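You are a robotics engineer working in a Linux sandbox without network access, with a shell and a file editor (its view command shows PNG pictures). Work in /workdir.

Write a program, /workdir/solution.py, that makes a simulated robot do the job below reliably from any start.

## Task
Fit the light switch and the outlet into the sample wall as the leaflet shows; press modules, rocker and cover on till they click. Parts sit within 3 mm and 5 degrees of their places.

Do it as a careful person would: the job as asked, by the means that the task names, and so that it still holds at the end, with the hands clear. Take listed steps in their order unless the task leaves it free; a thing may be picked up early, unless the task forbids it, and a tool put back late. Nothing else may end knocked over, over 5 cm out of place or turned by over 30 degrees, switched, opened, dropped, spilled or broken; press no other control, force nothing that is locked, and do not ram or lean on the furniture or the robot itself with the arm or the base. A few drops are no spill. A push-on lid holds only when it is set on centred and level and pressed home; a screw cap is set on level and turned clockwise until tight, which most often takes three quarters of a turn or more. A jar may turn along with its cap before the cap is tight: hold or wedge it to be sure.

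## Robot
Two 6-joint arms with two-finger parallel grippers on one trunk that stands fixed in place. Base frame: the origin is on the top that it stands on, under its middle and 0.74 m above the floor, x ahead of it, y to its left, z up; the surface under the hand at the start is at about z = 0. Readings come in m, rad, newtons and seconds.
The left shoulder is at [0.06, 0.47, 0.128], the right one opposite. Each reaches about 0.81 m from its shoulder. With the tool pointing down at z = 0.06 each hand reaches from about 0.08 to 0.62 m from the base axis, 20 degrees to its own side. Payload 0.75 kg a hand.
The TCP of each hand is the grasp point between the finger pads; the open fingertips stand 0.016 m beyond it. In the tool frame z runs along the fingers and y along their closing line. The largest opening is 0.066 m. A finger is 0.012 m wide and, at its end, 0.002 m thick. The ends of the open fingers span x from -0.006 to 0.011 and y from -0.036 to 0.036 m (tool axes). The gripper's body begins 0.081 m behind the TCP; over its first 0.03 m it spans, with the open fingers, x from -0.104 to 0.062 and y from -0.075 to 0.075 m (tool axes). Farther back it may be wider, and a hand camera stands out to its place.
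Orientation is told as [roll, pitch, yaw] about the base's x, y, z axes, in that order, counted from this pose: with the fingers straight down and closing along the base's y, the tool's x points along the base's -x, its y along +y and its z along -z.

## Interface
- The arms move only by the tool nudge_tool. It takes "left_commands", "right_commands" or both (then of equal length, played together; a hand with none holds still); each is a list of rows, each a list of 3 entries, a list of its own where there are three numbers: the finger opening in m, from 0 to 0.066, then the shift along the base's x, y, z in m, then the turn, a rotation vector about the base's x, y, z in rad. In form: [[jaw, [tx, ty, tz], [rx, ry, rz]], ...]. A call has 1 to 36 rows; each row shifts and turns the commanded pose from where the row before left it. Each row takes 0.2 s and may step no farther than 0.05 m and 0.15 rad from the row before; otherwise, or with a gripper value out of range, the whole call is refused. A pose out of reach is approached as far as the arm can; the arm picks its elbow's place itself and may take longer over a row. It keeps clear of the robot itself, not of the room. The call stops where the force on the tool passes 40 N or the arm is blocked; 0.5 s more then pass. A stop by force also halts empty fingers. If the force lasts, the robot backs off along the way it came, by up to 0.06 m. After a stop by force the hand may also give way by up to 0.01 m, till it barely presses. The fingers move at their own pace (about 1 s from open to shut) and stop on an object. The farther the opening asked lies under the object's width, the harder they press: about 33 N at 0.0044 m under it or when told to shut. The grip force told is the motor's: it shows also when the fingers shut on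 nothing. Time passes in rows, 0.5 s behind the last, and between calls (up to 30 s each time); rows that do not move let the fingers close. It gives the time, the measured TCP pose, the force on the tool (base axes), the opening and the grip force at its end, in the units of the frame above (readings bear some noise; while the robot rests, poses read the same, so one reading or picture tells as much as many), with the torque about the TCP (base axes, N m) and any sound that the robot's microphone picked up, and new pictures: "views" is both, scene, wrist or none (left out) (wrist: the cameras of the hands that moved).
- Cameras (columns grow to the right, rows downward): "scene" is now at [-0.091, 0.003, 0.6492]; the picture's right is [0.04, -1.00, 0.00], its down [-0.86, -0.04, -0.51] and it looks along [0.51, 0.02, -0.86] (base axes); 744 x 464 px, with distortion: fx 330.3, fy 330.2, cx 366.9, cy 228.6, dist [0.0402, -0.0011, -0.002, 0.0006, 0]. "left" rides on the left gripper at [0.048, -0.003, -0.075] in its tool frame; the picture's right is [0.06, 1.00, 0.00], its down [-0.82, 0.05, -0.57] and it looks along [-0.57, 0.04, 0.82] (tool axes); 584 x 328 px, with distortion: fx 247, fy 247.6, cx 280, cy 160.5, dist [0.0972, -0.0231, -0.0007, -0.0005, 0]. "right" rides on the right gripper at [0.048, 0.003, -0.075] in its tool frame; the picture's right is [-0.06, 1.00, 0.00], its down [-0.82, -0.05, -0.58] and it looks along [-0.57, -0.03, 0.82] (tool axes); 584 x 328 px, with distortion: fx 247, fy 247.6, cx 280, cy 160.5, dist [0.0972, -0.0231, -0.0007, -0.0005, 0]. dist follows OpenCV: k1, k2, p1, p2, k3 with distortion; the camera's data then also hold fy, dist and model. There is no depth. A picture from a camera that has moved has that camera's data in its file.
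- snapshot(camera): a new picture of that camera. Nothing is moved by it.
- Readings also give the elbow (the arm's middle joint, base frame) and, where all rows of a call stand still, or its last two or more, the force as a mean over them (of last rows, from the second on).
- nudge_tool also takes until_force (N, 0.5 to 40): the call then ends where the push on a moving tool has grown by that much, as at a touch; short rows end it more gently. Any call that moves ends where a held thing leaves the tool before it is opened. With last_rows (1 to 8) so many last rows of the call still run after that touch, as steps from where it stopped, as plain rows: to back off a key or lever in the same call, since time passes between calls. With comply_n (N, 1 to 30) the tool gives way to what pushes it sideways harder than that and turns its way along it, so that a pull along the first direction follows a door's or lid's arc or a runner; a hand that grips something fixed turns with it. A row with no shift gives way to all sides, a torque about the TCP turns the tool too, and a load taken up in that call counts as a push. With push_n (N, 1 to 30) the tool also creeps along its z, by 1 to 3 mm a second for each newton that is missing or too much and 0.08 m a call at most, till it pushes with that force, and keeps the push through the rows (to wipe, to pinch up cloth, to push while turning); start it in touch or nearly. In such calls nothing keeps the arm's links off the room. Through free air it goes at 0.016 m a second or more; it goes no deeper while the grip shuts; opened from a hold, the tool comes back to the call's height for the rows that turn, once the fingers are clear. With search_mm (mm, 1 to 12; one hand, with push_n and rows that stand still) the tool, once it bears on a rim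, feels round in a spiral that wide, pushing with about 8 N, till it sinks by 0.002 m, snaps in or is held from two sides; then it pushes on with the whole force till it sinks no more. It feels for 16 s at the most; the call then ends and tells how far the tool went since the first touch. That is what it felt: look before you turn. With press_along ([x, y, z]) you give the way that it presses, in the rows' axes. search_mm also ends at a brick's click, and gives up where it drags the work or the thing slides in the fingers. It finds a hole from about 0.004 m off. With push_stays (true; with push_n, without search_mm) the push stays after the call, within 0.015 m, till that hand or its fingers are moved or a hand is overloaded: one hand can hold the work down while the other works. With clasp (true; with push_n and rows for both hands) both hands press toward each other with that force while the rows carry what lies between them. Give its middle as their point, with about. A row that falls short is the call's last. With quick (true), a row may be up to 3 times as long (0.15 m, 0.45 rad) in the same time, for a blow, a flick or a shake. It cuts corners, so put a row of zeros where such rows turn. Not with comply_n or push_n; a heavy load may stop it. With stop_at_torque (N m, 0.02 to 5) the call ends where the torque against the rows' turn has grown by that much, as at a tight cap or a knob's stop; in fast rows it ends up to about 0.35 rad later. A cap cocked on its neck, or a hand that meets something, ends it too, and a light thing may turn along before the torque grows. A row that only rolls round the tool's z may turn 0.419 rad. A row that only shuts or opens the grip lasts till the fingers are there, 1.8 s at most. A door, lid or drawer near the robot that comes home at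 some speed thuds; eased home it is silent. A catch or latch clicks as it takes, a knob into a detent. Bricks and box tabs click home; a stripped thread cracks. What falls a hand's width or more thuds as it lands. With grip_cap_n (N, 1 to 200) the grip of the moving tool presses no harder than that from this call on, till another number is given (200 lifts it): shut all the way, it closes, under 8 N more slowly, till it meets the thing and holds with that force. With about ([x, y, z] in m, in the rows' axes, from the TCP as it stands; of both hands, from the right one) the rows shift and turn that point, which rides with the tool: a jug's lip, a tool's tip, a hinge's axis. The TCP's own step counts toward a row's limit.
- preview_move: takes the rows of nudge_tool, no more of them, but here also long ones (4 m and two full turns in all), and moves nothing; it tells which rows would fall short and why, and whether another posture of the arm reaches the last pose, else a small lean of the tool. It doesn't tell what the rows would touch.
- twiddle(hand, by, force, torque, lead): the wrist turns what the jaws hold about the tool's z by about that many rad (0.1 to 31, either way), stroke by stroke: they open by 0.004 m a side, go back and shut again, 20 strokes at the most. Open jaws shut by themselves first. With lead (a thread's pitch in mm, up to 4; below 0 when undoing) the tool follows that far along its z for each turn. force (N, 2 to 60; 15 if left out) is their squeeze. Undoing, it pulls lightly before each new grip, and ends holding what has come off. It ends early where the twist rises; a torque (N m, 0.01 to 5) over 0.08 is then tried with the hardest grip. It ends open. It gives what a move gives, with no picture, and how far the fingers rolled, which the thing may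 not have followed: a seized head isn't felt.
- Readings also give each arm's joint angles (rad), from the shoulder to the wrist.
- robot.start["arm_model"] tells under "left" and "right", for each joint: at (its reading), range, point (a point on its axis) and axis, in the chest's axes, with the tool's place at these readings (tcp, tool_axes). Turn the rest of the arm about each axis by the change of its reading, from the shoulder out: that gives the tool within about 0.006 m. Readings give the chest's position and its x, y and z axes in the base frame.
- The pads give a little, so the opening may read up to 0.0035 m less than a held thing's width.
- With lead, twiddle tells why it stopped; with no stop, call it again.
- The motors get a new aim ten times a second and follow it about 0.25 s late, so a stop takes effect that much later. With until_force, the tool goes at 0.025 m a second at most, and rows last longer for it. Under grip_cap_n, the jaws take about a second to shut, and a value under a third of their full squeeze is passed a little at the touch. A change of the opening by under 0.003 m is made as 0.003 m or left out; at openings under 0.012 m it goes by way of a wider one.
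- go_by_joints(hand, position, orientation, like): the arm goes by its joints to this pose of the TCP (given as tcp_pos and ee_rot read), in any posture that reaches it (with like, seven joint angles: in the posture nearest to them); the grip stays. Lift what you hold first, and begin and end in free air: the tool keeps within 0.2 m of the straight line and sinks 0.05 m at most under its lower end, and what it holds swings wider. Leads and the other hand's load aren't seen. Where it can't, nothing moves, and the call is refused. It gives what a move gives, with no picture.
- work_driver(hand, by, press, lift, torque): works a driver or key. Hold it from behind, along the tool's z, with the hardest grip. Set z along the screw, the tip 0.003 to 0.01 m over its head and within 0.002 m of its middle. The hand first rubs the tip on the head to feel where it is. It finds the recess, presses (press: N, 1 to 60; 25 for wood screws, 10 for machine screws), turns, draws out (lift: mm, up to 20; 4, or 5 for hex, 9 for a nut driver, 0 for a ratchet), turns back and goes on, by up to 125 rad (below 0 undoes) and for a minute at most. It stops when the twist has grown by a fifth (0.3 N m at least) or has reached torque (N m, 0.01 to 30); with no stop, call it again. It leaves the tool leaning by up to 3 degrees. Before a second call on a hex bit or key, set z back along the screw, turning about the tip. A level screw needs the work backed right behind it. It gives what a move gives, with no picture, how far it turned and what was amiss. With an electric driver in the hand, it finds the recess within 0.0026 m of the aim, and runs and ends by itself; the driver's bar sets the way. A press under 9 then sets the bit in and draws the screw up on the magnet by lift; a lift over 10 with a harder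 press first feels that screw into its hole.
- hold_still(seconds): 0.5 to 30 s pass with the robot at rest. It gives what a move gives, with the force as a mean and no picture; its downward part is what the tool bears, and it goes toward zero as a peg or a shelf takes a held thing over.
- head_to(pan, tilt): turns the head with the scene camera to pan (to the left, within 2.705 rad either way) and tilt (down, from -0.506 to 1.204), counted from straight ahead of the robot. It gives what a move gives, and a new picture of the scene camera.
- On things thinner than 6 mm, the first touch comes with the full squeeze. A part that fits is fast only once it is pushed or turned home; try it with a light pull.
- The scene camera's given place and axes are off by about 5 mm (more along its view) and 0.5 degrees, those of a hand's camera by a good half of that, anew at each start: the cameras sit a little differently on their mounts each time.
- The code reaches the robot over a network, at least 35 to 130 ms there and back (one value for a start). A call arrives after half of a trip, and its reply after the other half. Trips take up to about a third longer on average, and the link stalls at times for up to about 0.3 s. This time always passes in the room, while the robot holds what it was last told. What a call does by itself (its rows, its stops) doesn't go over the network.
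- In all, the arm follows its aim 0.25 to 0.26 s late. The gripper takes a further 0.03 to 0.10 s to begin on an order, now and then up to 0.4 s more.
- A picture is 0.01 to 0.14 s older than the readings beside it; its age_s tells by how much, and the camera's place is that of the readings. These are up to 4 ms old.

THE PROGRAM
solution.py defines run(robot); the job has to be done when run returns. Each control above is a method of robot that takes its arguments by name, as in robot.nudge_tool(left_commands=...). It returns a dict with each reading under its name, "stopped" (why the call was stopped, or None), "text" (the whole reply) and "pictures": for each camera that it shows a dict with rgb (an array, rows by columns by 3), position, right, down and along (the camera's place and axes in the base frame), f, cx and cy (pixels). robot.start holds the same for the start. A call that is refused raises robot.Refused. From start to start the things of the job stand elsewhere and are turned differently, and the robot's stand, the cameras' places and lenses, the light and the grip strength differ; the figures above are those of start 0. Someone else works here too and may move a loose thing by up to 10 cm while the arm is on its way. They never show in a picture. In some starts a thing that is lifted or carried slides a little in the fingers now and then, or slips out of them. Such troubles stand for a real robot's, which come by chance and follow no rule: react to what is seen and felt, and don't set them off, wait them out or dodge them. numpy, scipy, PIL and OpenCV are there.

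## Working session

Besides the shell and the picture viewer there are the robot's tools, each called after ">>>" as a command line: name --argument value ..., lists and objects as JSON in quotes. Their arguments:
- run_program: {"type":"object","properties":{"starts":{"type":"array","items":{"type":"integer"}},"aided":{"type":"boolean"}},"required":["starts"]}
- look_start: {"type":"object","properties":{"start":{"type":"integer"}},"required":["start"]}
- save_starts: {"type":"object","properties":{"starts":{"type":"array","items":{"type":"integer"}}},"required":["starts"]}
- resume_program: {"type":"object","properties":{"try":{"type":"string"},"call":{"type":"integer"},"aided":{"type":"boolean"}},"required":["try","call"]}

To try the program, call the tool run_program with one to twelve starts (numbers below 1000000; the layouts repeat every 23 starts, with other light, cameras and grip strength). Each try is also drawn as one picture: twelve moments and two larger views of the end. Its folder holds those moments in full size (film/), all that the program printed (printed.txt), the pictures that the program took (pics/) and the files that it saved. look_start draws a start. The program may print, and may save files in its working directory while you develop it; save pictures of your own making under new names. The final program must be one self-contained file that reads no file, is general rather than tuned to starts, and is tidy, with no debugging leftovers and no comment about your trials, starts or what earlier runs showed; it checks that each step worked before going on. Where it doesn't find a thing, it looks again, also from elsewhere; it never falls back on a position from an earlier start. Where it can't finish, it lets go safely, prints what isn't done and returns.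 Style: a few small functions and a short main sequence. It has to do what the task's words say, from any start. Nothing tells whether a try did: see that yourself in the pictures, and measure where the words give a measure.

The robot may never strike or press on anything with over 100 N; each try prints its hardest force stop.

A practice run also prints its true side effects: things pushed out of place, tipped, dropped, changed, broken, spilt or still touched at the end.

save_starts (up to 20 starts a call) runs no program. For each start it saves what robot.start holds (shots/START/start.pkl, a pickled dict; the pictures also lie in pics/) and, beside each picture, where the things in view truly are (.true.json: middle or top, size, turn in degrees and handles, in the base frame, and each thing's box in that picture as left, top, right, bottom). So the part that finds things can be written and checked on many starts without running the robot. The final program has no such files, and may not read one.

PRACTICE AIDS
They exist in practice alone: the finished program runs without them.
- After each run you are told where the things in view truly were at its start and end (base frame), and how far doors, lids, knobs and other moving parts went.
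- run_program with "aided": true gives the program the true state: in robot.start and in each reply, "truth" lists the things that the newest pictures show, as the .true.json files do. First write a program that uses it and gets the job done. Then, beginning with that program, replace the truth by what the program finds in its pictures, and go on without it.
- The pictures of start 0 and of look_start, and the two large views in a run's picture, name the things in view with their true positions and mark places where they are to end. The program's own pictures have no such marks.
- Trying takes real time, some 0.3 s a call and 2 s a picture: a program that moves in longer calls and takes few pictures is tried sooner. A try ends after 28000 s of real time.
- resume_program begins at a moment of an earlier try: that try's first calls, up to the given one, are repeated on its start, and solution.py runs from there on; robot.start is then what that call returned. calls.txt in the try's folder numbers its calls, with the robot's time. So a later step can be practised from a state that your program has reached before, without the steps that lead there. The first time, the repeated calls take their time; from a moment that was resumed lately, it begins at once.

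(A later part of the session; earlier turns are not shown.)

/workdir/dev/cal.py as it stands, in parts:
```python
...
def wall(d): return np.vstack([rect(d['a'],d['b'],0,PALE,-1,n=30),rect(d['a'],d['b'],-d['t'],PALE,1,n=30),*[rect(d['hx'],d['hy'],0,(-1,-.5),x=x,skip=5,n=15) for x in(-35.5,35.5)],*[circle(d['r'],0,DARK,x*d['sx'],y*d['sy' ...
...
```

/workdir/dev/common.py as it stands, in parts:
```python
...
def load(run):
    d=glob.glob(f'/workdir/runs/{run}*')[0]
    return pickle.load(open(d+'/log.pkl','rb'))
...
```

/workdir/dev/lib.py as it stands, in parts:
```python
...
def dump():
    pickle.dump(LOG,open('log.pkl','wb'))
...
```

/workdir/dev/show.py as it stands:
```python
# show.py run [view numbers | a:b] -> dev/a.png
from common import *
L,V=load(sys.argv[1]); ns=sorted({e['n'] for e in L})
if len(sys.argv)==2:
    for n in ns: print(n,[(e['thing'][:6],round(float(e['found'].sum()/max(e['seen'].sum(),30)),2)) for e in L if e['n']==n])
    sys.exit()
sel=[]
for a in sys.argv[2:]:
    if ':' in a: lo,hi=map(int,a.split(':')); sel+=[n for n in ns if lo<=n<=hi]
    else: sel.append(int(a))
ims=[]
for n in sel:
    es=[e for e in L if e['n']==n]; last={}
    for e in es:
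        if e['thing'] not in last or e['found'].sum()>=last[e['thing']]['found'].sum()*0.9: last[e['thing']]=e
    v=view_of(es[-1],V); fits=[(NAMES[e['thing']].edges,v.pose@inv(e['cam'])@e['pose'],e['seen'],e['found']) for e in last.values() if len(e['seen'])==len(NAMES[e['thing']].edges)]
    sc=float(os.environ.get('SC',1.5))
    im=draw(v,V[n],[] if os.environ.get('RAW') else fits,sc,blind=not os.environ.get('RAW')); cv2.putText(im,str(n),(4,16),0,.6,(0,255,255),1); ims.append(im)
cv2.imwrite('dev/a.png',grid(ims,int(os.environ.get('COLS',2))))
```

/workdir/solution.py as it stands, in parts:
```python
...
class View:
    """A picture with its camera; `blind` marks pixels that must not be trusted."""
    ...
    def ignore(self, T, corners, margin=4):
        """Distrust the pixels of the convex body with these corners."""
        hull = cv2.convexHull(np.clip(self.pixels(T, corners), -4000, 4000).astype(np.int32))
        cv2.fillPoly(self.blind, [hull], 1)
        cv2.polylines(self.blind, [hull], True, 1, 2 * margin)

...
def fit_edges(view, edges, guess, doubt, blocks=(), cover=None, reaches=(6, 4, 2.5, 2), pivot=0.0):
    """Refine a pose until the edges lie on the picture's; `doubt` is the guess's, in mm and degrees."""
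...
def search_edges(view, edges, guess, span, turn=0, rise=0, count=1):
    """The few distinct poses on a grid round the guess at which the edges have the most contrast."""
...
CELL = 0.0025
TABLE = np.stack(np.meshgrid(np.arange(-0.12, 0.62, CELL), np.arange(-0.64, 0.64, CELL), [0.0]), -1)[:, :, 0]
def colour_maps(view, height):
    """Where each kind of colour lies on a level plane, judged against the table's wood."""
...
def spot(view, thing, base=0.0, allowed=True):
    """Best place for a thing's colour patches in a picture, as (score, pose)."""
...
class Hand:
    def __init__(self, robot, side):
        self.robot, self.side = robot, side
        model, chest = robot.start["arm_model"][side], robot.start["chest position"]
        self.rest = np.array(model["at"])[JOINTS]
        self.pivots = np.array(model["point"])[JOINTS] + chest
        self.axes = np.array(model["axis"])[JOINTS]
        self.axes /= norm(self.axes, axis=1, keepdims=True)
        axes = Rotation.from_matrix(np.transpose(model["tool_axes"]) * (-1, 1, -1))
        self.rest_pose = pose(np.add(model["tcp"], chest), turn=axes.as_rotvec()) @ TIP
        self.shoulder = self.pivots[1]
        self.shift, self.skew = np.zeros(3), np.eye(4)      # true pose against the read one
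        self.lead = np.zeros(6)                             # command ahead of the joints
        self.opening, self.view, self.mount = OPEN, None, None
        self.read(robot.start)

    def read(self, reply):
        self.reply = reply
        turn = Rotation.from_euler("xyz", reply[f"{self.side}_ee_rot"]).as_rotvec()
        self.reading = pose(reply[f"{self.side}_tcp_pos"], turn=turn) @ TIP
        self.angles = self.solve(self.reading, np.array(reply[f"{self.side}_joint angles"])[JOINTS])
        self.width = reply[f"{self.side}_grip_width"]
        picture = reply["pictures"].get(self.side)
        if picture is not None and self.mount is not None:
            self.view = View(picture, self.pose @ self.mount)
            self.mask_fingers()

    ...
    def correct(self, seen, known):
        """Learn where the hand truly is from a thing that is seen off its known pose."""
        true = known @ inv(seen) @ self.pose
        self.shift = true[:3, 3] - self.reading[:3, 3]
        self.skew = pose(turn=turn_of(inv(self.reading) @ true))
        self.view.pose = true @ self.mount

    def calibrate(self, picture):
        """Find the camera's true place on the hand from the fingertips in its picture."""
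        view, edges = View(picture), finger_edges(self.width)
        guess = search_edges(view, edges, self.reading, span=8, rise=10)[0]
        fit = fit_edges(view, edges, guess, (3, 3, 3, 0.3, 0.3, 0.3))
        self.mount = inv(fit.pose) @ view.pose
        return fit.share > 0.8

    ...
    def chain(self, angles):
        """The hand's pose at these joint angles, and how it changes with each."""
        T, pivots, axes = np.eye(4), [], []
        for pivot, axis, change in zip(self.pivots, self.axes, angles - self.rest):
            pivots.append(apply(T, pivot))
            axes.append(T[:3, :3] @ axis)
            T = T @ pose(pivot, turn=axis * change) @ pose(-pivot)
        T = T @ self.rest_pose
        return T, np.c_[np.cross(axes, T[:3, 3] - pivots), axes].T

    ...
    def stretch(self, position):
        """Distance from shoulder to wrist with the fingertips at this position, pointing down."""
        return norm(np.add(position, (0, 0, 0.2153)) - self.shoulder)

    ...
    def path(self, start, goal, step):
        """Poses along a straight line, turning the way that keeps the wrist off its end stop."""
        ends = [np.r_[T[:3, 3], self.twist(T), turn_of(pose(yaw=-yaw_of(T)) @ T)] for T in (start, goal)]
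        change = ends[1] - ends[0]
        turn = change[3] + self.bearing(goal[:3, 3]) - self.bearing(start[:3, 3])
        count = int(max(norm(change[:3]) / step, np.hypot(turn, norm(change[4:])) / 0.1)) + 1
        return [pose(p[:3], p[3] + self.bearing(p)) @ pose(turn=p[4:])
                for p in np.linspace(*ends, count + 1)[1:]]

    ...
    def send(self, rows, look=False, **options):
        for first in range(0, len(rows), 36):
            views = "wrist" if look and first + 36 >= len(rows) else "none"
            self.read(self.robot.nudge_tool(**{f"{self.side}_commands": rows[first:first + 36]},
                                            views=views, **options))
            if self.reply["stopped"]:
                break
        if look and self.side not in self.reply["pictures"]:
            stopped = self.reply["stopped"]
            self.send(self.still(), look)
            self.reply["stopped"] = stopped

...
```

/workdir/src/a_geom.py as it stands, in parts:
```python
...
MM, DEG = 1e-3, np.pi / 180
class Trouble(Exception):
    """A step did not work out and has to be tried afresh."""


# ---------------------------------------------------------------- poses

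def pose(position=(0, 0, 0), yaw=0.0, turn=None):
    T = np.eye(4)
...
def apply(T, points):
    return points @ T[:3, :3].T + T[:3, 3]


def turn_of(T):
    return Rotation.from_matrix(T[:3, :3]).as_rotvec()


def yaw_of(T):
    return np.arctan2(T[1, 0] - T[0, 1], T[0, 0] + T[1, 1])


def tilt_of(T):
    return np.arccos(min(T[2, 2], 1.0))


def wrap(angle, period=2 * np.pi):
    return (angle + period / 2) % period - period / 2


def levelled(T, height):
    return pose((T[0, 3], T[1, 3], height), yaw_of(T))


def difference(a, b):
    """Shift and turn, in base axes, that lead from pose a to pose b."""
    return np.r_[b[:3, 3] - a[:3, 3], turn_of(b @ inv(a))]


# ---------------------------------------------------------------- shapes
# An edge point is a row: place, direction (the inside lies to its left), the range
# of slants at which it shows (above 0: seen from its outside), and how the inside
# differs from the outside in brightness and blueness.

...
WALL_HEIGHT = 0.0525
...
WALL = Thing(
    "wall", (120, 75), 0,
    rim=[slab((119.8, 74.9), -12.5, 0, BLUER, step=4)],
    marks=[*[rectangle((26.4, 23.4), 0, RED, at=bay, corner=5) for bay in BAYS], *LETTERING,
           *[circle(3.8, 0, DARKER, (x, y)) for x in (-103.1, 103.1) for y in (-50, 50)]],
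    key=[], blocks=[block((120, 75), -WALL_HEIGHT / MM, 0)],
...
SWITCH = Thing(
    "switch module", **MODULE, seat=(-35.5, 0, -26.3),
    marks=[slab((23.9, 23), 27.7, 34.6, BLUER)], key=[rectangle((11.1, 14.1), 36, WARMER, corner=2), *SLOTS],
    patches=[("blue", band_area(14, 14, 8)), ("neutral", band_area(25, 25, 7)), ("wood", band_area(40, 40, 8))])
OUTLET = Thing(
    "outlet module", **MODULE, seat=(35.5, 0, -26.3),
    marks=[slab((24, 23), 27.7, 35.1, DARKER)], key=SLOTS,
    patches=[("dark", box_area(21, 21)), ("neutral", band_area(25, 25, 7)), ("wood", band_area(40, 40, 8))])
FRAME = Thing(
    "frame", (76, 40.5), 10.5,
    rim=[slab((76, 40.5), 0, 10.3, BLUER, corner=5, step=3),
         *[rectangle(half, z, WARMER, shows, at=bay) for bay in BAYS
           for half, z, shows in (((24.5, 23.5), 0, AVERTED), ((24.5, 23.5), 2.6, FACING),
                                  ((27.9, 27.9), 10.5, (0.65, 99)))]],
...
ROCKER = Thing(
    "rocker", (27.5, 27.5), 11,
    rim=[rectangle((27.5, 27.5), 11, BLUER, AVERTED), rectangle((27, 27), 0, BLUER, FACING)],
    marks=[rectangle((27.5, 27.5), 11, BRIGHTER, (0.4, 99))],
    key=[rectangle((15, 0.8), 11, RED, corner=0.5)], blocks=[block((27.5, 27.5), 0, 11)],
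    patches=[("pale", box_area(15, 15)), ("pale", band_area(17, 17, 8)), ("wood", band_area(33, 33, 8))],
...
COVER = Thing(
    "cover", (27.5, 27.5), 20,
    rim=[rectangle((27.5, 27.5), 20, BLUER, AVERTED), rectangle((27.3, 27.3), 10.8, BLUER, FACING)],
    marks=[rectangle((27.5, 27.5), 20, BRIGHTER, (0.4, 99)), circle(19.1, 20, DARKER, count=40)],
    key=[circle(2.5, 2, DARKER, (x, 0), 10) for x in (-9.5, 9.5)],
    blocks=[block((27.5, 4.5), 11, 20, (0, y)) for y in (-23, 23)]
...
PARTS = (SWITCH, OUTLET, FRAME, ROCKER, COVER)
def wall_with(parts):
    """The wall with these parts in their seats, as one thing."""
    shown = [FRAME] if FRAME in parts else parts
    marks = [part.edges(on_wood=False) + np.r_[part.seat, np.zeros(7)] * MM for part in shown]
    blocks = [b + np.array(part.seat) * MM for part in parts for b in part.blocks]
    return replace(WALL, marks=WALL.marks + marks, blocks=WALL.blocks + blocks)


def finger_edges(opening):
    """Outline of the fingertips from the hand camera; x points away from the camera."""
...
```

>>> run_program --starts '[8,0,6]'

```text
start 8: the program ran to its end; ended at 149 s after 102 calls; force stops 0; side effects: none; picture: runs/011_start8/film.png
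truly, at the start (base frame, m): double frame middle [0.216, 0.288, 0.005], turned 93.0 degrees; switch module middle [0.434, 0.293, 0.018], turned 51.0 degrees; outlet module middle [0.335, -0.198, 0.018], turned -173.0 degrees; switch rocker middle [0.099, -0.134, 0.005], turned 28.0 degrees; outlet cover middle [0.204, -0.326, 0.01], turned -110.0 degrees; switch and outlet leaflet middle [0.553, -0.02, 0.133], turned -82.0 degrees
truly, at the end (base frame, m): double frame middle [0.216, 0.288, 0.005], turned 93.0 degrees; switch module middle [0.434, 0.293, 0.018], turned 51.0 degrees; outlet module middle [0.335, -0.198, 0.018], turned -173.0 degrees; switch rocker middle [0.099, -0.134, 0.005], turned 28.0 degrees; outlet cover middle [0.204, -0.326, 0.01], turned -110.0 degrees; new cartridge middle [0.25, -0.54, 0.032], turned -90.0 degrees

start 0: the program ran to its end; ended at 154 s after 102 calls; force stops 0; side effects: none; picture: runs/011_start0/film.png
truly, at the start (base frame, m): double frame middle [0.261, 0.357, 0.005], turned 56.0 degrees; switch module middle [0.146, -0.022, 0.018], turned 29.0 degrees; outlet module middle [0.285, -0.143, 0.018], turned -24.0 degrees; switch rocker middle [0.232, -0.34, 0.005], turned 104.0 degrees; outlet cover middle [0.117, -0.182, 0.01], turned 71.0 degrees; switch and outlet leaflet middle [0.566, 0.011, 0.133], turned -86.0 degrees; new cartridge middle [0.25, -0.54, 0.032], turned -90.0 degrees
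truly, at the end (base frame, m): double frame middle [0.261, 0.357, 0.005], turned 56.0 degrees; switch module middle [0.146, -0.022, 0.018], turned 29.0 degrees; outlet module middle [0.285, -0.143, 0.018], turned -24.0 degrees; switch rocker middle [0.232, -0.34, 0.005], turned 104.0 degrees; outlet cover middle [0.117, -0.182, 0.01], turned 71.0 degrees; new cartridge middle [0.25, -0.54, 0.032], turned -90.0 degrees

start 6: the program ran to its end; ended at 148 s after 102 calls; force stops 0; side effects: none; picture: runs/011_start6/film.png
truly, at the start (base frame, m): double frame middle [0.147, 0.269, 0.005], turned 164.0 degrees; switch module middle [0.442, 0.31, 0.018], turned -149.0 degrees; outlet module middle [0.329, -0.164, 0.018], turned -70.0 degrees; switch rocker middle [0.165, -0.118, 0.005], turned -12.0 degrees; outlet cover middle [0.208, -0.252, 0.01], turned 143.0 degrees; switch and outlet leaflet middle [0.575, 0.004, 0.133], turned -92.0 degrees
truly, at the end (base frame, m): double frame middle [0.147, 0.269, 0.005], turned 164.0 degrees; switch module middle [0.442, 0.31, 0.018], turned -149.0 degrees; outlet module middle [0.329, -0.164, 0.018], turned -70.0 degrees; switch rocker middle [0.165, -0.118, 0.005], turned -12.0 degrees; outlet cover middle [0.208, -0.252, 0.01], turned 143.0 degrees; new cartridge middle [0.25, -0.54, 0.032], turned -90.0 degrees
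```

```bash
cd /workdir && python3 - <<'EOF'
import numpy as np,glob
np.set_printoptions(linewidth=200,suppress=True,precision=2)
for f in sorted(glob.glob('runs/011*/id.npy')):
    print(f)
    for R in np.load(f):
        lead=R[:,:6]-R[:,6:12]; tau=R[:,12:]; dq=np.diff(R[:,6:12],axis=0)
        k=[];res=[];fr=[];off=[];sd=[]
        for j in range(6):
            p=np.polyfit(lead[:,j],tau[:,j],1); k.append(-p[0]); res.append(np.std(tau[:,j]-np.polyval(p,lead[:,j]))/abs(p[0])*1e3)
            up=dq[:,j]>0.005; dn=dq[:,j]<-0.005; L=lead[1:,j]*1e3; T=tau[1:,j]/p[0]*1e3
            fr.append((L[up].mean()-L[dn].mean())/2); off.append((T[up].mean()+T[dn].mean())/2); sd.append((L[up].std()+L[dn].std())/2)
        print(' k',np.array(k),'res',np.array(res),'f',np.array(fr),'sd',np.array(sd),'off',np.array(off))
EOF
```

```text
runs/011_start0/id.npy
 k [-108.51  -13.72    9.12   17.21   -6.51   -7.68] res [ 22.67 122.53 349.62  24.25 333.46  39.  ] f [-1.09 21.42 40.65  0.19 15.3   3.49] sd [ 8.64 19.29 61.02 20.44 27.02  5.17] off [-13.56 -84.31  24.73  34.77  61.86  39.26]
 k [  20.07  -17.29  214.91   -7.24 -173.77   10.21] res [ 9.03 29.91  4.12 27.03  5.24  5.76] f [4.69 6.57 8.65 1.74 2.1  6.64] sd [3.03 3.67 4.75 2.47 2.31 3.75] off [ 0.24 16.7  -0.38  9.52  0.3   0.24]
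 k [29.32  4.22 -8.17  3.41 15.71  4.34] res [  9.11 270.17 303.06  41.1  134.44  16.4 ] f [  3.67 -35.21 -63.41   2.54 -29.64   4.67] sd [  2.56  50.36 142.34   2.4   79.23   8.16] off [ -0.44 -85.36 -60.84   5.5   18.04  -0.6 ]
 k [ 45.67  27.61 227.85  -6.13  15.69   8.54] res [ 4.06 22.98  3.98 27.98 54.35  7.24] f [5.06 6.85 5.11 1.89 0.87 2.85] sd [2.11 2.42 2.09 2.15 2.75 4.18] off [-0.62 -5.32 -0.6   2.01  6.95  1.3 ]
runs/011_start6/id.npy
 k [ 56.87 -25.39  27.33  29.58   1.26  19.58] res [   6.26   52.7   103.19    4.75 2023.53    3.26] f [ 5.34 10.32  4.32  2.78 -1.64  4.45] sd [ 4.49 15.62 24.17  2.17 15.77  2.33] off [  5.42  -6.07  19.57   2.64 331.94  -1.14]
 k [ 36.88   1.11 230.64  -1.11 -17.13   9.41] res [  4.91 416.06   3.22 235.21  56.91   6.36] f [6.2  7.29 7.89 1.81 1.21 5.72] sd [1.9  2.14 2.31 2.43 2.48 3.04] off [  -1.19 -141.44    0.76   29.86    1.16    0.87]
 k [31.78  2.39 -6.57  5.45 11.17  4.77] res [  8.53 671.37 497.25  25.71 239.67  14.88] f [  4.45 -35.48 -39.64   2.12 -14.9    5.41] sd [  1.39  48.28 159.1    3.59  92.39   7.07] off [ -5.98 -55.28  -8.92  -7.3  -11.38   2.43]
 k [  44.99   11.05  202.82   -2.63 -115.06    8.03] res [ 4.42 61.    3.02 86.19  7.4   7.46] f [ 5.97  7.88 10.    2.65  2.18  3.92] sd [1.89 2.11 2.54 2.46 3.06 3.27] off [  0.59 -22.04  -0.9    6.17  -1.72  -0.7 ]
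runs/011_start8/id.npy
 k [72.4   0.84  5.9  23.17 15.16 15.92] res [   7.03 2537.52  500.39    9.39  148.66    8.14] f [-10.4   15.05  21.03   4.22   5.4    6.38] sd [ 7.82 18.3  38.65 12.02 23.49  4.81] off [  91.06 4485.64  466.22   39.05   66.14  -61.98]
 k [ 28.04 -17.15 235.63 -15.9  -95.31   8.37] res [ 5.4  27.71  2.38 10.03  9.66  6.44] f [5.07 6.59 8.07 1.65 1.29 5.08] sd [2.35 1.6  2.67 2.62 2.61 3.47] off [ 1.02  5.69 -0.41  3.71  0.64  0.35]
 k [21.55  2.13 -6.38  8.4  13.86  4.03] res [ 14.11 685.85 460.22  14.33 175.29  15.3 ] f [  3.55 -31.33 -38.42   2.79 -20.69   7.05] sd [  3.27  49.98 139.84   3.69  73.43   7.52] off [   4.15 -173.7   -97.65   -1.31   57.69   -0.36]
 k [ 25.18   2.72 173.63  13.45 -44.12   9.41] res [  9.42 181.7    4.75  13.32  21.1    5.44] f [3.89 8.07 9.93 2.24 3.45 4.16] sd [1.51 1.53 2.7  2.28 2.82 3.55] off [  2.25 -58.57  -2.54   2.85  -6.52  -0.2 ]
```

```bash
cd /workdir
python3 - <<'EOF'
p='/workdir/src/a_geom.py'; s=open(p).read()
s=s.replace('''    return np.r_[b[:3, 3] - a[:3, 3], turn_of(b @ inv(a))]
''','''    return np.r_[b[:3, 3] - a[:3, 3], turn_of(b @ inv(a))]


def displaced(T, change):
    """Pose T after a shift and a turn in base axes."""
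    return pose(T[:3, 3] + change[:3], turn=change[3:]) @ pose(turn=turn_of(T))
''')
open(p,'w').write(s)
EOF
cat > src/c_hand.py <<'EOF'

# ---------------------------------------------------------------- moving
# A hand's pose is that of the point between its fingertips, with z up the fingers,
# y along their closing line and the camera on the side of -x.

TIP = pose((-0.0045, 0, -0.0153))
OPEN = 0.066
JOINTS = [0, 1, 3, 4, 5, 6]
FRICTION = np.array([4.5, 7, 7.5, 2, 2, 4]) * 1e-3      # rad by which a joint trails its command
STIFFNESS = np.array([43, 265, 227, 78, 37, 10])        # N m per rad


class Arm:
    """Geometry of one arm."""

    def __init__(self, start, side):
        model, chest = start["arm_model"][side], start["chest position"]
        self.rest = np.array(model["at"])[JOINTS]
        self.pivots = np.array(model["point"])[JOINTS] + chest
        self.axes = np.array(model["axis"])[JOINTS]
        self.axes /= norm(self.axes, axis=1, keepdims=True)
        axes = Rotation.from_matrix(np.transpose(model["tool_axes"]) * (-1, 1, -1))
        self.rest_pose = pose(np.add(model["tcp"], chest), turn=axes.as_rotvec()) @ TIP
        self.shoulder = self.pivots[1]

    def chain(self, angles):
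        """The hand's pose at these joint angles, and how it changes with each."""
        T, pivots, axes = np.eye(4), [], []
        for pivot, axis, change in zip(self.pivots, self.axes, angles - self.rest):
            pivots.append(apply(T, pivot))
            axes.append(T[:3, :3] @ axis)
            T = T @ pose(pivot, turn=axis * change) @ pose(-pivot)
        T = T @ self.rest_pose
        return T, np.c_[np.cross(axes, T[:3, 3] - pivots), axes].T

    def solve(self, goal, angles):
        for _ in range(6):
            T, slopes = self.chain(angles)
            error = difference(T, goal)
            if norm(error) < 1e-5:
                break
            step = np.linalg.solve(slopes.T @ slopes + 1e-5 * np.eye(6), slopes.T @ error)
            angles = angles + step * min(1, 0.4 / norm(step))
            angles[2] = max(angles[2], 0.1)
        return angles

    def stretch(self, position):
        """Distance from shoulder to wrist with the fingertips at this position, pointing down."""
        return norm(np.add(position, (0, 0, 0.2153)) - self.shoulder)

    def bearing(self, position):
        return np.arctan2(position[1] - self.shoulder[1], position[0] - self.shoulder[0])

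    def twist(self, T):
        return wrap(yaw_of(T) - self.bearing(T[:3, 3]))

    def path(self, start, goal, step):
        """Poses along a straight line, turning the way that keeps the wrist off its end stop."""
        ends = [np.r_[T[:3, 3], self.twist(T), turn_of(pose(yaw=-yaw_of(T)) @ T)] for T in (start, goal)]
        change = ends[1] - ends[0]
        turn = change[3] + self.bearing(goal[:3, 3]) - self.bearing(start[:3, 3])
        count = int(max(norm(change[:3]) / step, np.hypot(turn, norm(change[4:])) / 0.1)) + 1
        return [pose(p[:3], p[3] + self.bearing(p)) @ pose(turn=p[4:])
                for p in np.linspace(*ends, count + 1)[1:]]


class Hand(Arm):
    def __init__(self, robot, side):
        super().__init__(robot.start, side)
        self.robot, self.side = robot, side
        self.error = np.zeros(6)        # true pose against the read one
        self.wall_error = None          # the same when it was last over the wall
        self.lead = np.zeros(6)         # command against the joints
        self.opening, self.view, self.mount = OPEN, None, None
        self.part, self.held = None, None       # what it holds, and where
        self.clicked = False
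        self.read(robot.start)

    def read(self, reply):
        self.reply = reply
        turn = Rotation.from_euler("xyz", reply[f"{self.side}_ee_rot"]).as_rotvec()
        self.reading = pose(reply[f"{self.side}_tcp_pos"], turn=turn) @ TIP
        self.angles = self.solve(self.reading, np.array(reply[f"{self.side}_joint angles"])[JOINTS])
        self.width = reply[f"{self.side}_grip_width"]
        self.load = reply.get(f"{self.side}_mean force", reply[f"{self.side}_force"])[2]
        self.clicked |= any(word in str(reply.get("heard")) for word in ("snap", "click"))
        if reply.get("heard") or reply.get("stopped"): note("  !!", self.side, reply.get("heard"), reply.get("stopped"), reply["clock"]) #D
        picture = reply["pictures"].get(self.side)
        if picture is not None and self.mount is not None:
            self.view = View(picture, self.pose @ self.mount)
            self.mask_fingers()

    @property
    def pose(self):
        return displaced(self.reading, self.error)

    @property
    def cargo(self):
        """Pose of the held part, or of the empty hand."""
        return self.pose @ self.held if self.part else self.pose

    def correct(self, seen, known):
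        """Learn where the hand truly is from a thing that is seen off its known pose."""
        self.error = difference(self.reading, known @ inv(seen) @ self.pose)
        self.view.pose = self.pose @ self.mount

    def calibrate(self, picture):
        """Find the camera's true place on the hand from the fingertips in its picture."""
        view, edges = View(picture), finger_edges(self.width)
        guess = search_edges(view, edges, self.reading, span=8, rise=10)[0]
        fit = fit_edges(view, edges, guess, (3, 3, 3, 0.3, 0.3, 0.3))
        self.mount = inv(fit.pose) @ view.pose
        return fit.share > 0.8

    def mask_fingers(self):
        y = self.width / MM / 2
        tip = [(-5, y, 0), (5, y, 0), (-5, y + 1.6, 0), (-17, y + 26, 60), (26, y + 5, 60), (26, y + 26, 60)]
        root = [(-14, y + 14, 45), (-14, y + 70, 45), (60, y + 70, 75), (60, y + 6, 75), (21, y + 4, 45)]
        for corners in (tip, root):
            for side in (1, -1):
                self.view.ignore(self.pose, np.array(corners) * (1, side, 1) * MM)

    def rows(self, commands):
        """Rows that go through these joint commands, split where a step is too long."""
        poses, rows = [self.chain(angles)[0] @ inv(TIP) for angles in commands], []
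        for step in map(difference, poses, poses[1:]):
            count = int(max(norm(step[:3]) / 0.048, norm(step[3:]) / 0.145)) + 1
            rows += [[self.opening, (step[:3] / count).tolist(), (step[3:] / count).tolist()]] * count
        return rows

    def send(self, commands, look=False, pause=0, slack=FRICTION):
        """Take the command through these joint angles; a lead beyond `slack` counts as sag."""
        rows = self.rows([self.angles + self.lead, *commands])
        rows += [[self.opening, [0.0] * 3, [0.0] * 3]] * max(pause, look)
        aim = commands[-1] if commands else self.angles + self.lead
        for first in range(0, len(rows), 36):
            views = "wrist" if look and first + 36 >= len(rows) else "none"
            self.read(self.robot.nudge_tool(**{f"{self.side}_commands": rows[first:first + 36]}, views=views))
            if self.reply["stopped"]:
                self.lead = np.zeros(6)
                raise Stopped(self.reply["stopped"])
        self.lead = np.clip(aim - self.angles, -slack, slack)

    def plan(self, goals, step=0.03):
        """Joint commands that lead through the goals, each joint ahead by as much as it trails."""
        commands, angles, lead, here = [], self.angles, self.lead, self.reading
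        for goal in goals:
            goal = displaced(goal, -self.error)
            for point in self.path(here, goal, step):
                change = self.solve(point, angles) - angles
                ahead = np.where(abs(change) > 0.003, np.sign(change) * FRICTION, np.clip(lead, -FRICTION, FRICTION))
                if not commands and norm(ahead - lead) > 0.005:
                    commands.append(angles + 0.8 * ahead + 0.2 * lead)
                angles, lead = angles + change, ahead
                commands.append(angles + lead)
            here = goal
        return commands

    def move(self, *goals, look=False, step=0.03):
        self.send(self.plan(goals, step), look)

    def look(self):
        self.send([], look=True)

    def grip(self, opening):
        self.opening = float(min(opening, OPEN))
        self.send([], pause=2)

    def miss(self, goal):
        """Shift and turn that the held part, or the empty hand, still needs to be at the goal."""
        return difference(self.cargo, goal)

    def carry(self, *goals, **options):
        self.move(*[goal @ inv(self.held) if self.part else goal for goal in goals], **options)

    def trim(self, goal, sink=0.0):
        """Take out a small sideways error with the wrist, which sticks least, while sinking a little."""
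        slopes = self.chain(self.angles)[1]
        slopes[:3] += np.cross(slopes[3:].T, self.cargo[:3, 3] - self.pose[:3, 3]).T
        change = np.linalg.solve(slopes, [0, 0, -sink, 0, 0, 0])
        change[3:] += np.linalg.solve(slopes[[0, 1, 5], 3:], self.miss(goal)[[0, 1, 5]])
        moving = abs(change) > np.repeat([0.002, 0.001], 3)
        self.send([self.angles + change + np.where(moving, np.sign(change) * FRICTION, self.lead)])

    def settle(self, goal, sideways=0.5 * MM, upright=1.5 * MM):
        """Bring the held part, or the empty hand, to the goal by the readings."""
        for attempt in range(9):
            miss = self.miss(goal)
            if attempt < 6 and (abs(miss[2]) > upright or norm(miss[:2]) > 2.5 * MM or norm(miss[3:5]) > 0.9 * DEG):
                self.carry(goal, step=0.008)
            elif norm(miss[:2]) > sideways or abs(miss[5]) > 0.4 * DEG:
                self.trim(goal)
            else:
                break
        note("    settle", attempt, self.miss(goal) * U) #D

    def press(self, force):
        """Bear down with this force. Bending the joints by their stiffness keeps the tips from sliding off."""
        for _ in range(3):
            if self.clicked or self.load > force - 2:
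                break
            bend = self.chain(self.angles)[1][2] / STIFFNESS * (self.load - force)
            self.send([self.angles + self.lead + bend * share for share in np.arange(1, 6) / 5], pause=3, slack=np.inf)
            note("    press", force, round(self.load, 1), self.reply[self.side + "_force"], self.cargo[:3, 3] * 1e3, turn_of(pose(yaw=-yaw_of(self.cargo)) @ self.cargo) / DEG, self.clicked) #D

    def ease(self):
        self.send([self.angles + self.lead * share for share in (0.6, 0.3, 0)])
EOF
python3 - <<'EOF'
p='/workdir/src/a_geom.py'; s=open(p).read()
s=s.replace('''    """A step did not work out and has to be tried afresh."""
''','''    """A step did not work out and has to be tried afresh."""


class Stopped(Trouble):
    """The robot ended a move early."""
''')
open(p,'w').write(s)
EOF
cat > src/d_bench.py <<'EOF'

# ---------------------------------------------------------------- the table

REACH = 0.585           # greatest stretch at which an arm still works well
TRAVEL = 0.11           # height of the empty fingertips on their way
CARRY = 0.08            # height of a part's foot on its way
QUARTER = np.pi / 2


def gap(points, T, half):
    """Level distance of points from a box's footprint; below 0 inside it."""
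    return (abs(apply(inv(T), points)[..., :2]) - np.array(half) * MM).max(-1)


def footprint(T, back, front, side):
    """Points that fill a level rectangle, given in mm about the pose T."""
    x, y = np.meshgrid(np.linspace(-back, front, 9), np.linspace(-side, side, 17))
    return apply(T, np.c_[x.ravel(), y.ravel(), 0 * x.ravel()] * MM)


class Bench:
    """The robot's hands, and what is known of the things on the table."""

    def __init__(self, robot):
        self.robot = robot
        self.hands = [Hand(robot, side) for side in ("left", "right")]
        self.wall = None        # pose of the wall's top
        self.loose = {}         # where the loose parts were last seen
        self.fitted = []
        self.clutter = None     # where the table is neither bare nor taken by a known thing

    def seat(self, part):
        return self.wall @ pose(np.array(part.seat) * MM)

    def park(self, hand):
        rest = pose((0.3, 0.85 * hand.shoulder[1], 0.24))
        if norm(hand.miss(rest)[:3]) > 0.04:
            hand.move(levelled(hand.pose, max(hand.pose[2, 3], TRAVEL)), rest)

    def survey(self, pan=0.0, tilt=1.1):
        """Look at the whole table with the arms out of the way."""
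        for hand in self.hands:
            self.park(hand)
        view = View(self.robot.head_to(pan=pan, tilt=tilt)["pictures"]["scene"])
        if self.wall is None:
            score, guess = spot(view, WALL, WALL_HEIGHT)
            if score < 0.3:
                raise Trouble("the wall is not in sight")
            self.wall = levelled(track(view, WALL, guess, (8, 8, 1, 0.3, 0.3, 3)).pose, WALL_HEIGHT)
        beside_wall = gap(TABLE, self.wall, WALL.half)
        found = {part: spot(view, part, allowed=beside_wall > 0.015) for part in PARTS if part not in self.fitted}
        self.loose = {part: T for part, (score, T) in found.items() if score > 0.4}
        note("survey", self.wall[:3, 3] * 1e3, [(p.name[:6], round(float(s), 2), T[:2, 3] * 1e3) for p, (s, T) in found.items()]) #D
        self.clutter = (colour_maps(view, 0)["wood"] < 0.5) & (beside_wall > 0.05)
        for part, T in self.loose.items():
            self.clutter &= gap(TABLE, T, part.half) > 0.035

    def clutter_at(self, points):
        cells = np.clip((points - TABLE[0, 0])[:, :2] / CELL, 0, np.array(TABLE.shape[1::-1]) - 1).astype(int)
        return self.clutter[cells[:, 1], cells[:, 0]].mean()

    def clearance(self, T, opening, part):
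        """Level gap between the fingers at pose T and the wall or the other parts."""
        gaps = []
        for thing, place in [(WALL, self.wall), *self.loose.items()]:
            depth = (place[2, 3] - T[2, 3]) / MM + thing.top
            if thing is not part and depth > -3:
                fingers = footprint(T, 5 + 0.2 * depth, 5 + 0.35 * depth, opening / MM / 2 + 2 + 0.45 * depth)
                gaps.append(gap(fingers, place, thing.half).min())
        return min(gaps, default=1.0)

    def grasp(self, hand, part, T):
        """The best of the hand's poses on a part that lies at T, and the opening for it."""
        options = []
        for quarter in range(4):
            width = part.grip_widths[quarter % 2] * MM
            grasp, opening = pose((0, 0, part.grip_z * MM), quarter * QUARTER), min(width + 0.014, OPEN)
            twist = abs(hand.twist(T @ grasp))
            if width and twist < 160 * DEG:
                tight = max(0.012 - self.clearance(T @ grasp, opening, part), 0)
                body = footprint(T @ grasp, 85, 115, 85)
                cost = 200 * tight + 10 * self.clutter_at(body) + 0.2 * twist + 0.25 * (quarter % 2)
                options.append((cost, grasp, opening))
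        return min(options, key=lambda option: option[0])[1:]

    def stretch(self, hand, part, T):
        """How far the arm must stretch to carry a part over the place T."""
        return hand.stretch((*T[:2, 3], CARRY + part.grip_z * MM))

    def relay_place(self, part):
        """A bare place on the table that both hands reach."""
        def cost(T):
            area = footprint(T, part.half[0] + 15, part.half[0] + 15, part.half[1] + 15)
            room = min(gap(area, place, thing.half).min()
                       for thing, place in [(WALL, self.wall), *self.loose.items()] if thing is not part)
            stretch = max(self.stretch(hand, part, T) for hand in self.hands)
            body = footprint(T, 110, 110, 110)
            return (100 * max(0.02 - room, 0) + 200 * max(stretch - REACH + 0.01, 0) + stretch
                    + 10 * self.clutter_at(area) + 5 * self.clutter_at(body))

        return min((pose((x, y, 0), yaw_of(self.wall)) for x in np.arange(0.12, 0.36, 0.01)
                    for y in np.arange(-0.12, 0.121, 0.01)), key=cost)
EOF
cat > src/e_steps.py <<'EOF'

# ---------------------------------------------------------------- picking

def see_loose(hand, part, guess, span):
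    """Where the part lies on the table in the hand's newest picture."""
    fit = track(hand.view, part, guess, (6, 6, 5, 1.5, 1.5, 5), span)
    note("  see", part.name, round(fit.share, 2), difference(guess, fit.pose) * U) #D
    if fit.share < 0.65 or tilt_of(fit.pose) > 7 * DEG:
        raise Trouble(f"the {part.name} is not where it was seen")
    hand.correct(fit.pose, levelled(fit.pose, 0))
    return levelled(fit.pose, 0)


def tell_direction(hand, part, T):
    """The pose T, turned by a quarter if the part's marks lie across it."""
    if not part.key:
        return T
    count = sum(map(len, part.key))
    fits = [track(hand.view, part, T @ pose(yaw=turn)) for turn in (0, QUARTER)]
    shares = [fit.found[-count:].sum() / max(fit.seen[-count:].sum(), 8) for fit in fits]
    note("  key", np.array(shares)) #D
    if abs(shares[0] - shares[1]) < 0.3:
        raise Trouble(f"the marks on the {part.name} are not clear")
    return T @ pose(yaw=QUARTER * np.argmax(shares))


def inspect(bench, hand, part):
    """Take a close look at a loose part."""
    T = bench.loose[part]
    grasp = bench.grasp(hand, part, T)[0]
    above = levelled(T @ grasp @ pose((-0.01, 0, 0)), part.top * MM + 0.07)
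    hand.opening = OPEN
    hand.move(levelled(hand.pose, max(hand.pose[2, 3], TRAVEL)), levelled(above, TRAVEL), above, look=True)
    bench.loose[part] = tell_direction(hand, part, see_loose(hand, part, T, span=26))


def see_held(hand, doubt, on_wood):
    """Where the part sits in the fingers in the newest picture."""
    fit = track(hand.view, hand.part, hand.cargo, doubt, span=6, on_wood=on_wood)
    note("  held", round(fit.share, 2), difference(hand.held, inv(hand.pose) @ fit.pose) * U, (inv(hand.pose) @ fit.pose)[:3, 3] * 1e3) #D
    if fit.share < 0.5:
        raise Trouble(f"the {hand.part.name} is not seen in the fingers")
    hand.held = inv(hand.pose) @ fit.pose


def pick(bench, hand, part):
    inspect(bench, hand, part)
    T = bench.loose[part]
    grasp, hand.opening = bench.grasp(hand, part, T)
    over = up((part.top - part.grip_z + 9) * MM)
    hand.move(levelled(T @ grasp, hand.pose[2, 3]), over @ T @ grasp, look=True)
    T = see_loose(hand, part, T, span=10)
    hand.settle(over @ T @ grasp, 1 * MM, 4 * MM)
    hand.move(up(0.002) @ T @ grasp, step=0.005, look=True)
    T = bench.loose[part] = see_loose(hand, part, T, span=4)
    hand.settle(T @ grasp, 1.5 * MM, 1.2 * MM)
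    hand.grip(0)
    width = part.grip_widths[round(yaw_of(grasp) / QUARTER) % 2] * MM
    note("  width", hand.width, width) #D
    if abs(hand.width + 0.001 - width) > 0.003:
        raise Trouble(f"the fingers missed the {part.name}")
    offset = (inv(hand.pose) @ T)[:3, 3] * (1, 0, 1)
    hand.part, hand.held = part, pose(offset, -yaw_of(grasp))
    hand.move(up(0.02) @ hand.pose, step=0.01, look=True)
    see_held(hand, (2, 1, 2, 2, 2, 2), on_wood=True)


def let_go(hand):
    """Open the fingers a little and draw them straight up."""
    if hand.part:
        hand.grip(hand.width + (0.005 if hand.part is FRAME else 0.011))
    hand.part = None
    hand.move(up(0.015) @ hand.pose, step=0.008)


def nearest_turn(hand, T):
    """Of a place and the same turned by half, the one that is easier for the wrist."""
    return min((T, T @ pose(yaw=np.pi)), key=lambda S: abs(hand.twist(S @ inv(hand.held))))


def put_down(bench, hand, place):
    part, place = hand.part, nearest_turn(hand, place)
    hand.carry(levelled(hand.cargo, CARRY), up(CARRY) @ place, up(0.015) @ place)
    hand.carry(up(-0.002) @ place, step=0.005)
    let_go(hand)
    bench.loose[part] = place


def fetch(bench, part):
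    """Get the part into a hand that reaches its seat, by way of the other hand if need be."""
    def stretch(hand, *places):
        return max(bench.stretch(hand, part, T) for T in places)

    hand = min(bench.hands, key=lambda h: stretch(h, bench.loose[part], bench.seat(part)))
    relay = stretch(hand, bench.loose[part], bench.seat(part)) > REACH
    if relay:
        hand = min(bench.hands, key=lambda h: stretch(h, bench.loose[part]))
    note("fetch", part.name, hand.side, relay, round(stretch(hand, bench.loose[part]), 3), round(stretch(hand, bench.seat(part)), 3), hand.reply["clock"]) #D
    bench.park(next(h for h in bench.hands if h is not hand))
    pick(bench, hand, part)
    if relay:
        put_down(bench, hand, bench.relay_place(part))
        bench.park(hand)
        hand = next(h for h in bench.hands if h is not hand)
        pick(bench, hand, part)
    return hand


# ---------------------------------------------------------------- fitting

def see_wall(bench, hand, span=6, cover=None):
    """Learn from the newest picture where the hand truly is over the wall."""
    cover = (hand.part, hand.cargo) if hand.part else cover
    doubt = (8, 8, 6, 2.5, 2.5, 4) if span > 6 else (2, 2, 2, 0.7, 0.7, 1)
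    fit = track(hand.view, wall_with(bench.fitted), bench.wall, doubt, span, cover)
    note("  wall", round(fit.share, 2), fit.seen.sum(), difference(bench.wall, fit.pose) * U, fit.spread * U) #D
    if fit.share < 0.5:
        raise Trouble("the wall is not seen from the hand")
    hand.correct(fit.pose, bench.wall)
    hand.wall_error = hand.error


def meet_wall(bench, hand):
    """Look at the wall with the empty hand, so that it finds its way there with a part."""
    side = np.sign(hand.shoulder[1])
    hand.move(bench.wall @ pose((-0.1 * side, 0, 0.075), np.pi * (side < 0)), look=True)
    see_wall(bench, hand, span=26)
    bench.park(hand)


def line_up(bench, hand):
    """Hold the part just over its opening; gives the seat, turned the way the part is held."""
    part = hand.part
    seat = nearest_turn(hand, bench.seat(part))
    hand.carry(levelled(hand.cargo, CARRY))
    hand.error = hand.wall_error
    hand.carry(levelled(seat, CARRY), look=True)
    see_held(hand, (1, 0.5, 1, 1.5, 1.5, 1), on_wood=False)
    see_wall(bench, hand, span=12)
    goal = up((part.entry + 4) * MM) @ seat
    hand.carry(up(0.002) @ goal, step=0.006)
    for _ in range(3):
        hand.settle(goal, upright=2.5 * MM)
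        hand.look()
        see_wall(bench, hand)
        if norm(hand.miss(goal)[:2]) < 1.2 * MM:
            break
    return seat


def height(hand, seat):
    return -hand.miss(seat)[2] / MM


def lower(hand, seat, floor):
    """Sink in small steps, keeping to the seat's axis, until `floor` mm over it or until held up."""
    stalls = 0
    while height(hand, seat) > floor and stalls < 4:
        before = height(hand, seat)
        hand.trim(seat, sink=2 * MM)
        stalls = stalls + 1 if before - height(hand, seat) < 0.5 else 0
        note("    lower", hand.miss(seat) * U, hand.reply[hand.side + "_force"]) #D
    return height(hand, seat) <= floor


def check(bench, hand, part, seat):
    """From above, see how far off its seat the part is."""
    hand.opening = OPEN
    hand.move(levelled(hand.pose, WALL_HEIGHT + 0.05), look=True)
    see_wall(bench, hand, span=8, cover=(part, seat))
    fit = track(hand.view, part, seat, span=6, on_wood=False)
    note("  check", part.name, round(fit.share, 2), difference(seat, fit.pose) * U, fit.spread * U) #D
    return fit


def fit_part(bench, part):
    hand = fetch(bench, part)
    seat = line_up(bench, hand)
    hand.clicked = False
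    if not lower(hand, seat, part.entry - 4):
        raise Trouble("not in")
    if part in (SWITCH, OUTLET):
        hand.carry(up(0.002) @ seat, step=0.005)
        note("    down", hand.miss(seat) * U) #D
        lower(hand, seat, 0)
        for force in (10, 15, 20, 25, 30, 35):
            hand.press(force)
        hand.ease()
    else:
        lower(hand, seat, 0)
    let_go(hand)
    check(bench, hand, part, seat)
    if part in (ROCKER, COVER):
        hand.opening = 0.03 if part is ROCKER else 0.044
        top = levelled(pose(seat[:3, 3], yaw_of(hand.pose)), seat[2, 3] + part.top * MM)
        hand.settle(up(0.008) @ top, 1 * MM, 3 * MM)
        lower(hand, top, -5)
        for force in (10, 15, 20, 25, 30, 35):
            hand.press(force)
        hand.ease()
        let_go(hand)
        check(bench, hand, part, seat)
    bench.fitted.append(part)
    del bench.loose[part]
    note("FITTED", part.name, hand.clicked) #D


def run(robot):
    bench = Bench(robot)
    for hand in bench.hands:
        hand.calibrate(robot.start["pictures"][hand.side])
    bench.survey()
    for hand in bench.hands:
        meet_wall(bench, hand)
    for part in PARTS:
        for attempt in range(3):
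            try:
                fit_part(bench, part)
                break
            except Trouble as trouble:
                print("TROUBLE", trouble)
                if any(hand.part for hand in bench.hands):
                    return
                bench.survey()
    for hand in bench.hands:
        bench.park(hand)
EOF
cat > dev/hook.py <<'EOF'

# ---- development logging
import pickle as _pk, time as _t
np.set_printoptions(linewidth=200,suppress=True,precision=2)
U=np.repeat([1/MM,1/DEG],3)
_LOG=[]; _VIEWS={}; _track=track; _vinit=View.__init__; _N=[0]; _NOTES=[]; _print=print
def note(*a): _NOTES.append(f'[{_N[0]}] '+' '.join(str(x) for x in a))
def print(*a): note(*a); _print(*a)
def _init(self,picture,camera=None):
    _vinit(self,picture,camera); self.picture=picture; _N[0]+=1; self.n=_N[0]
View.__init__=_init
def track(view,thing,guess,doubt=(4,4,4,2,2,3),span=0,cover=None,on_wood=True):
    f=_track(view,thing,guess,doubt,span,cover,on_wood)
    _VIEWS[view.n]=view.picture
    _LOG.append(dict(n=view.n,cam=view.pose.copy(),blind=np.packbits(view.blind),thing=thing.name,edges=thing.edges(on_wood),blocks=thing.blocks,guess=guess,pose=f.pose,seen=f.seen,found=f.found,spread=f.spread,doubt=doubt,span=span,on_wood=on_wood,cover=cover and (cover[0].name,cover[1])))
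    return f
_run=run
def run(robot):
    _NOTES.clear(); _LOG.clear(); _VIEWS.clear(); _N[0]=0; t=_t.time(); c=_t.process_time()
    try: _run(robot)
    finally:
        note('real',round(_t.time()-t),'cpu',round(_t.process_time()-c))
        _pk.dump((_LOG,_VIEWS),open('log.pkl','wb')); open('notes.txt','w').write('\n'.join(_NOTES)+'\n')
EOF
cat > dev/build.sh <<'EOF'
#!/bin/bash
# build.sh [experiment]  -> solution.py with dev logging ; build.sh final -> clean
cd /workdir
if [ "$1" = final ]; then cat src/[a-z]_*.py | grep -v '#D$' > solution.py; else cat src/[a-z]_*.py $1 dev/hook.py > solution.py; fi
python3 -m py_compile solution.py
EOF
sed -i "s/fits=\[(NAMES\[e\['thing'\]\].edges,/fits=[(e['edges'],/; s/ if len(e\['seen'\])==len(NAMES\[e\['thing'\]\].edges)\]/]/" dev/show.py
dev/build.sh
```

```text
(no output)
```

>>> run_program --starts '[8]'

```text
start 8: the program ran to its end; ended at 224 s after 160 calls; force stops 0; side effects: sw frame is still touched; sw rocker is still touched; picture: runs/012_start8/film.png
truly, at the start (base frame, m): double frame middle [0.216, 0.288, 0.005], turned 93.0 degrees; switch module middle [0.434, 0.293, 0.018], turned 51.0 degrees; outlet module middle [0.335, -0.198, 0.018], turned -173.0 degrees; switch rocker middle [0.099, -0.134, 0.005], turned 28.0 degrees; outlet cover middle [0.204, -0.326, 0.01], turned -110.0 degrees; switch and outlet leaflet middle [0.553, -0.02, 0.133], turned -82.0 degrees
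truly, at the end (base frame, m): double frame middle [0.3, 0.05, 0.059], turned 90.0 degrees; outlet module middle [0.3, 0.014, 0.044], turned -90.0 degrees; switch rocker middle [0.3, 0.086, 0.067], turned 90.0 degrees; outlet cover middle [0.204, -0.326, 0.01], turned -110.0 degrees; switch and outlet leaflet middle [0.553, -0.02, 0.133], turned -82.0 degrees; new cartridge middle [0.25, -0.54, 0.032], turned -90.0 degrees
TROUBLE not in
```

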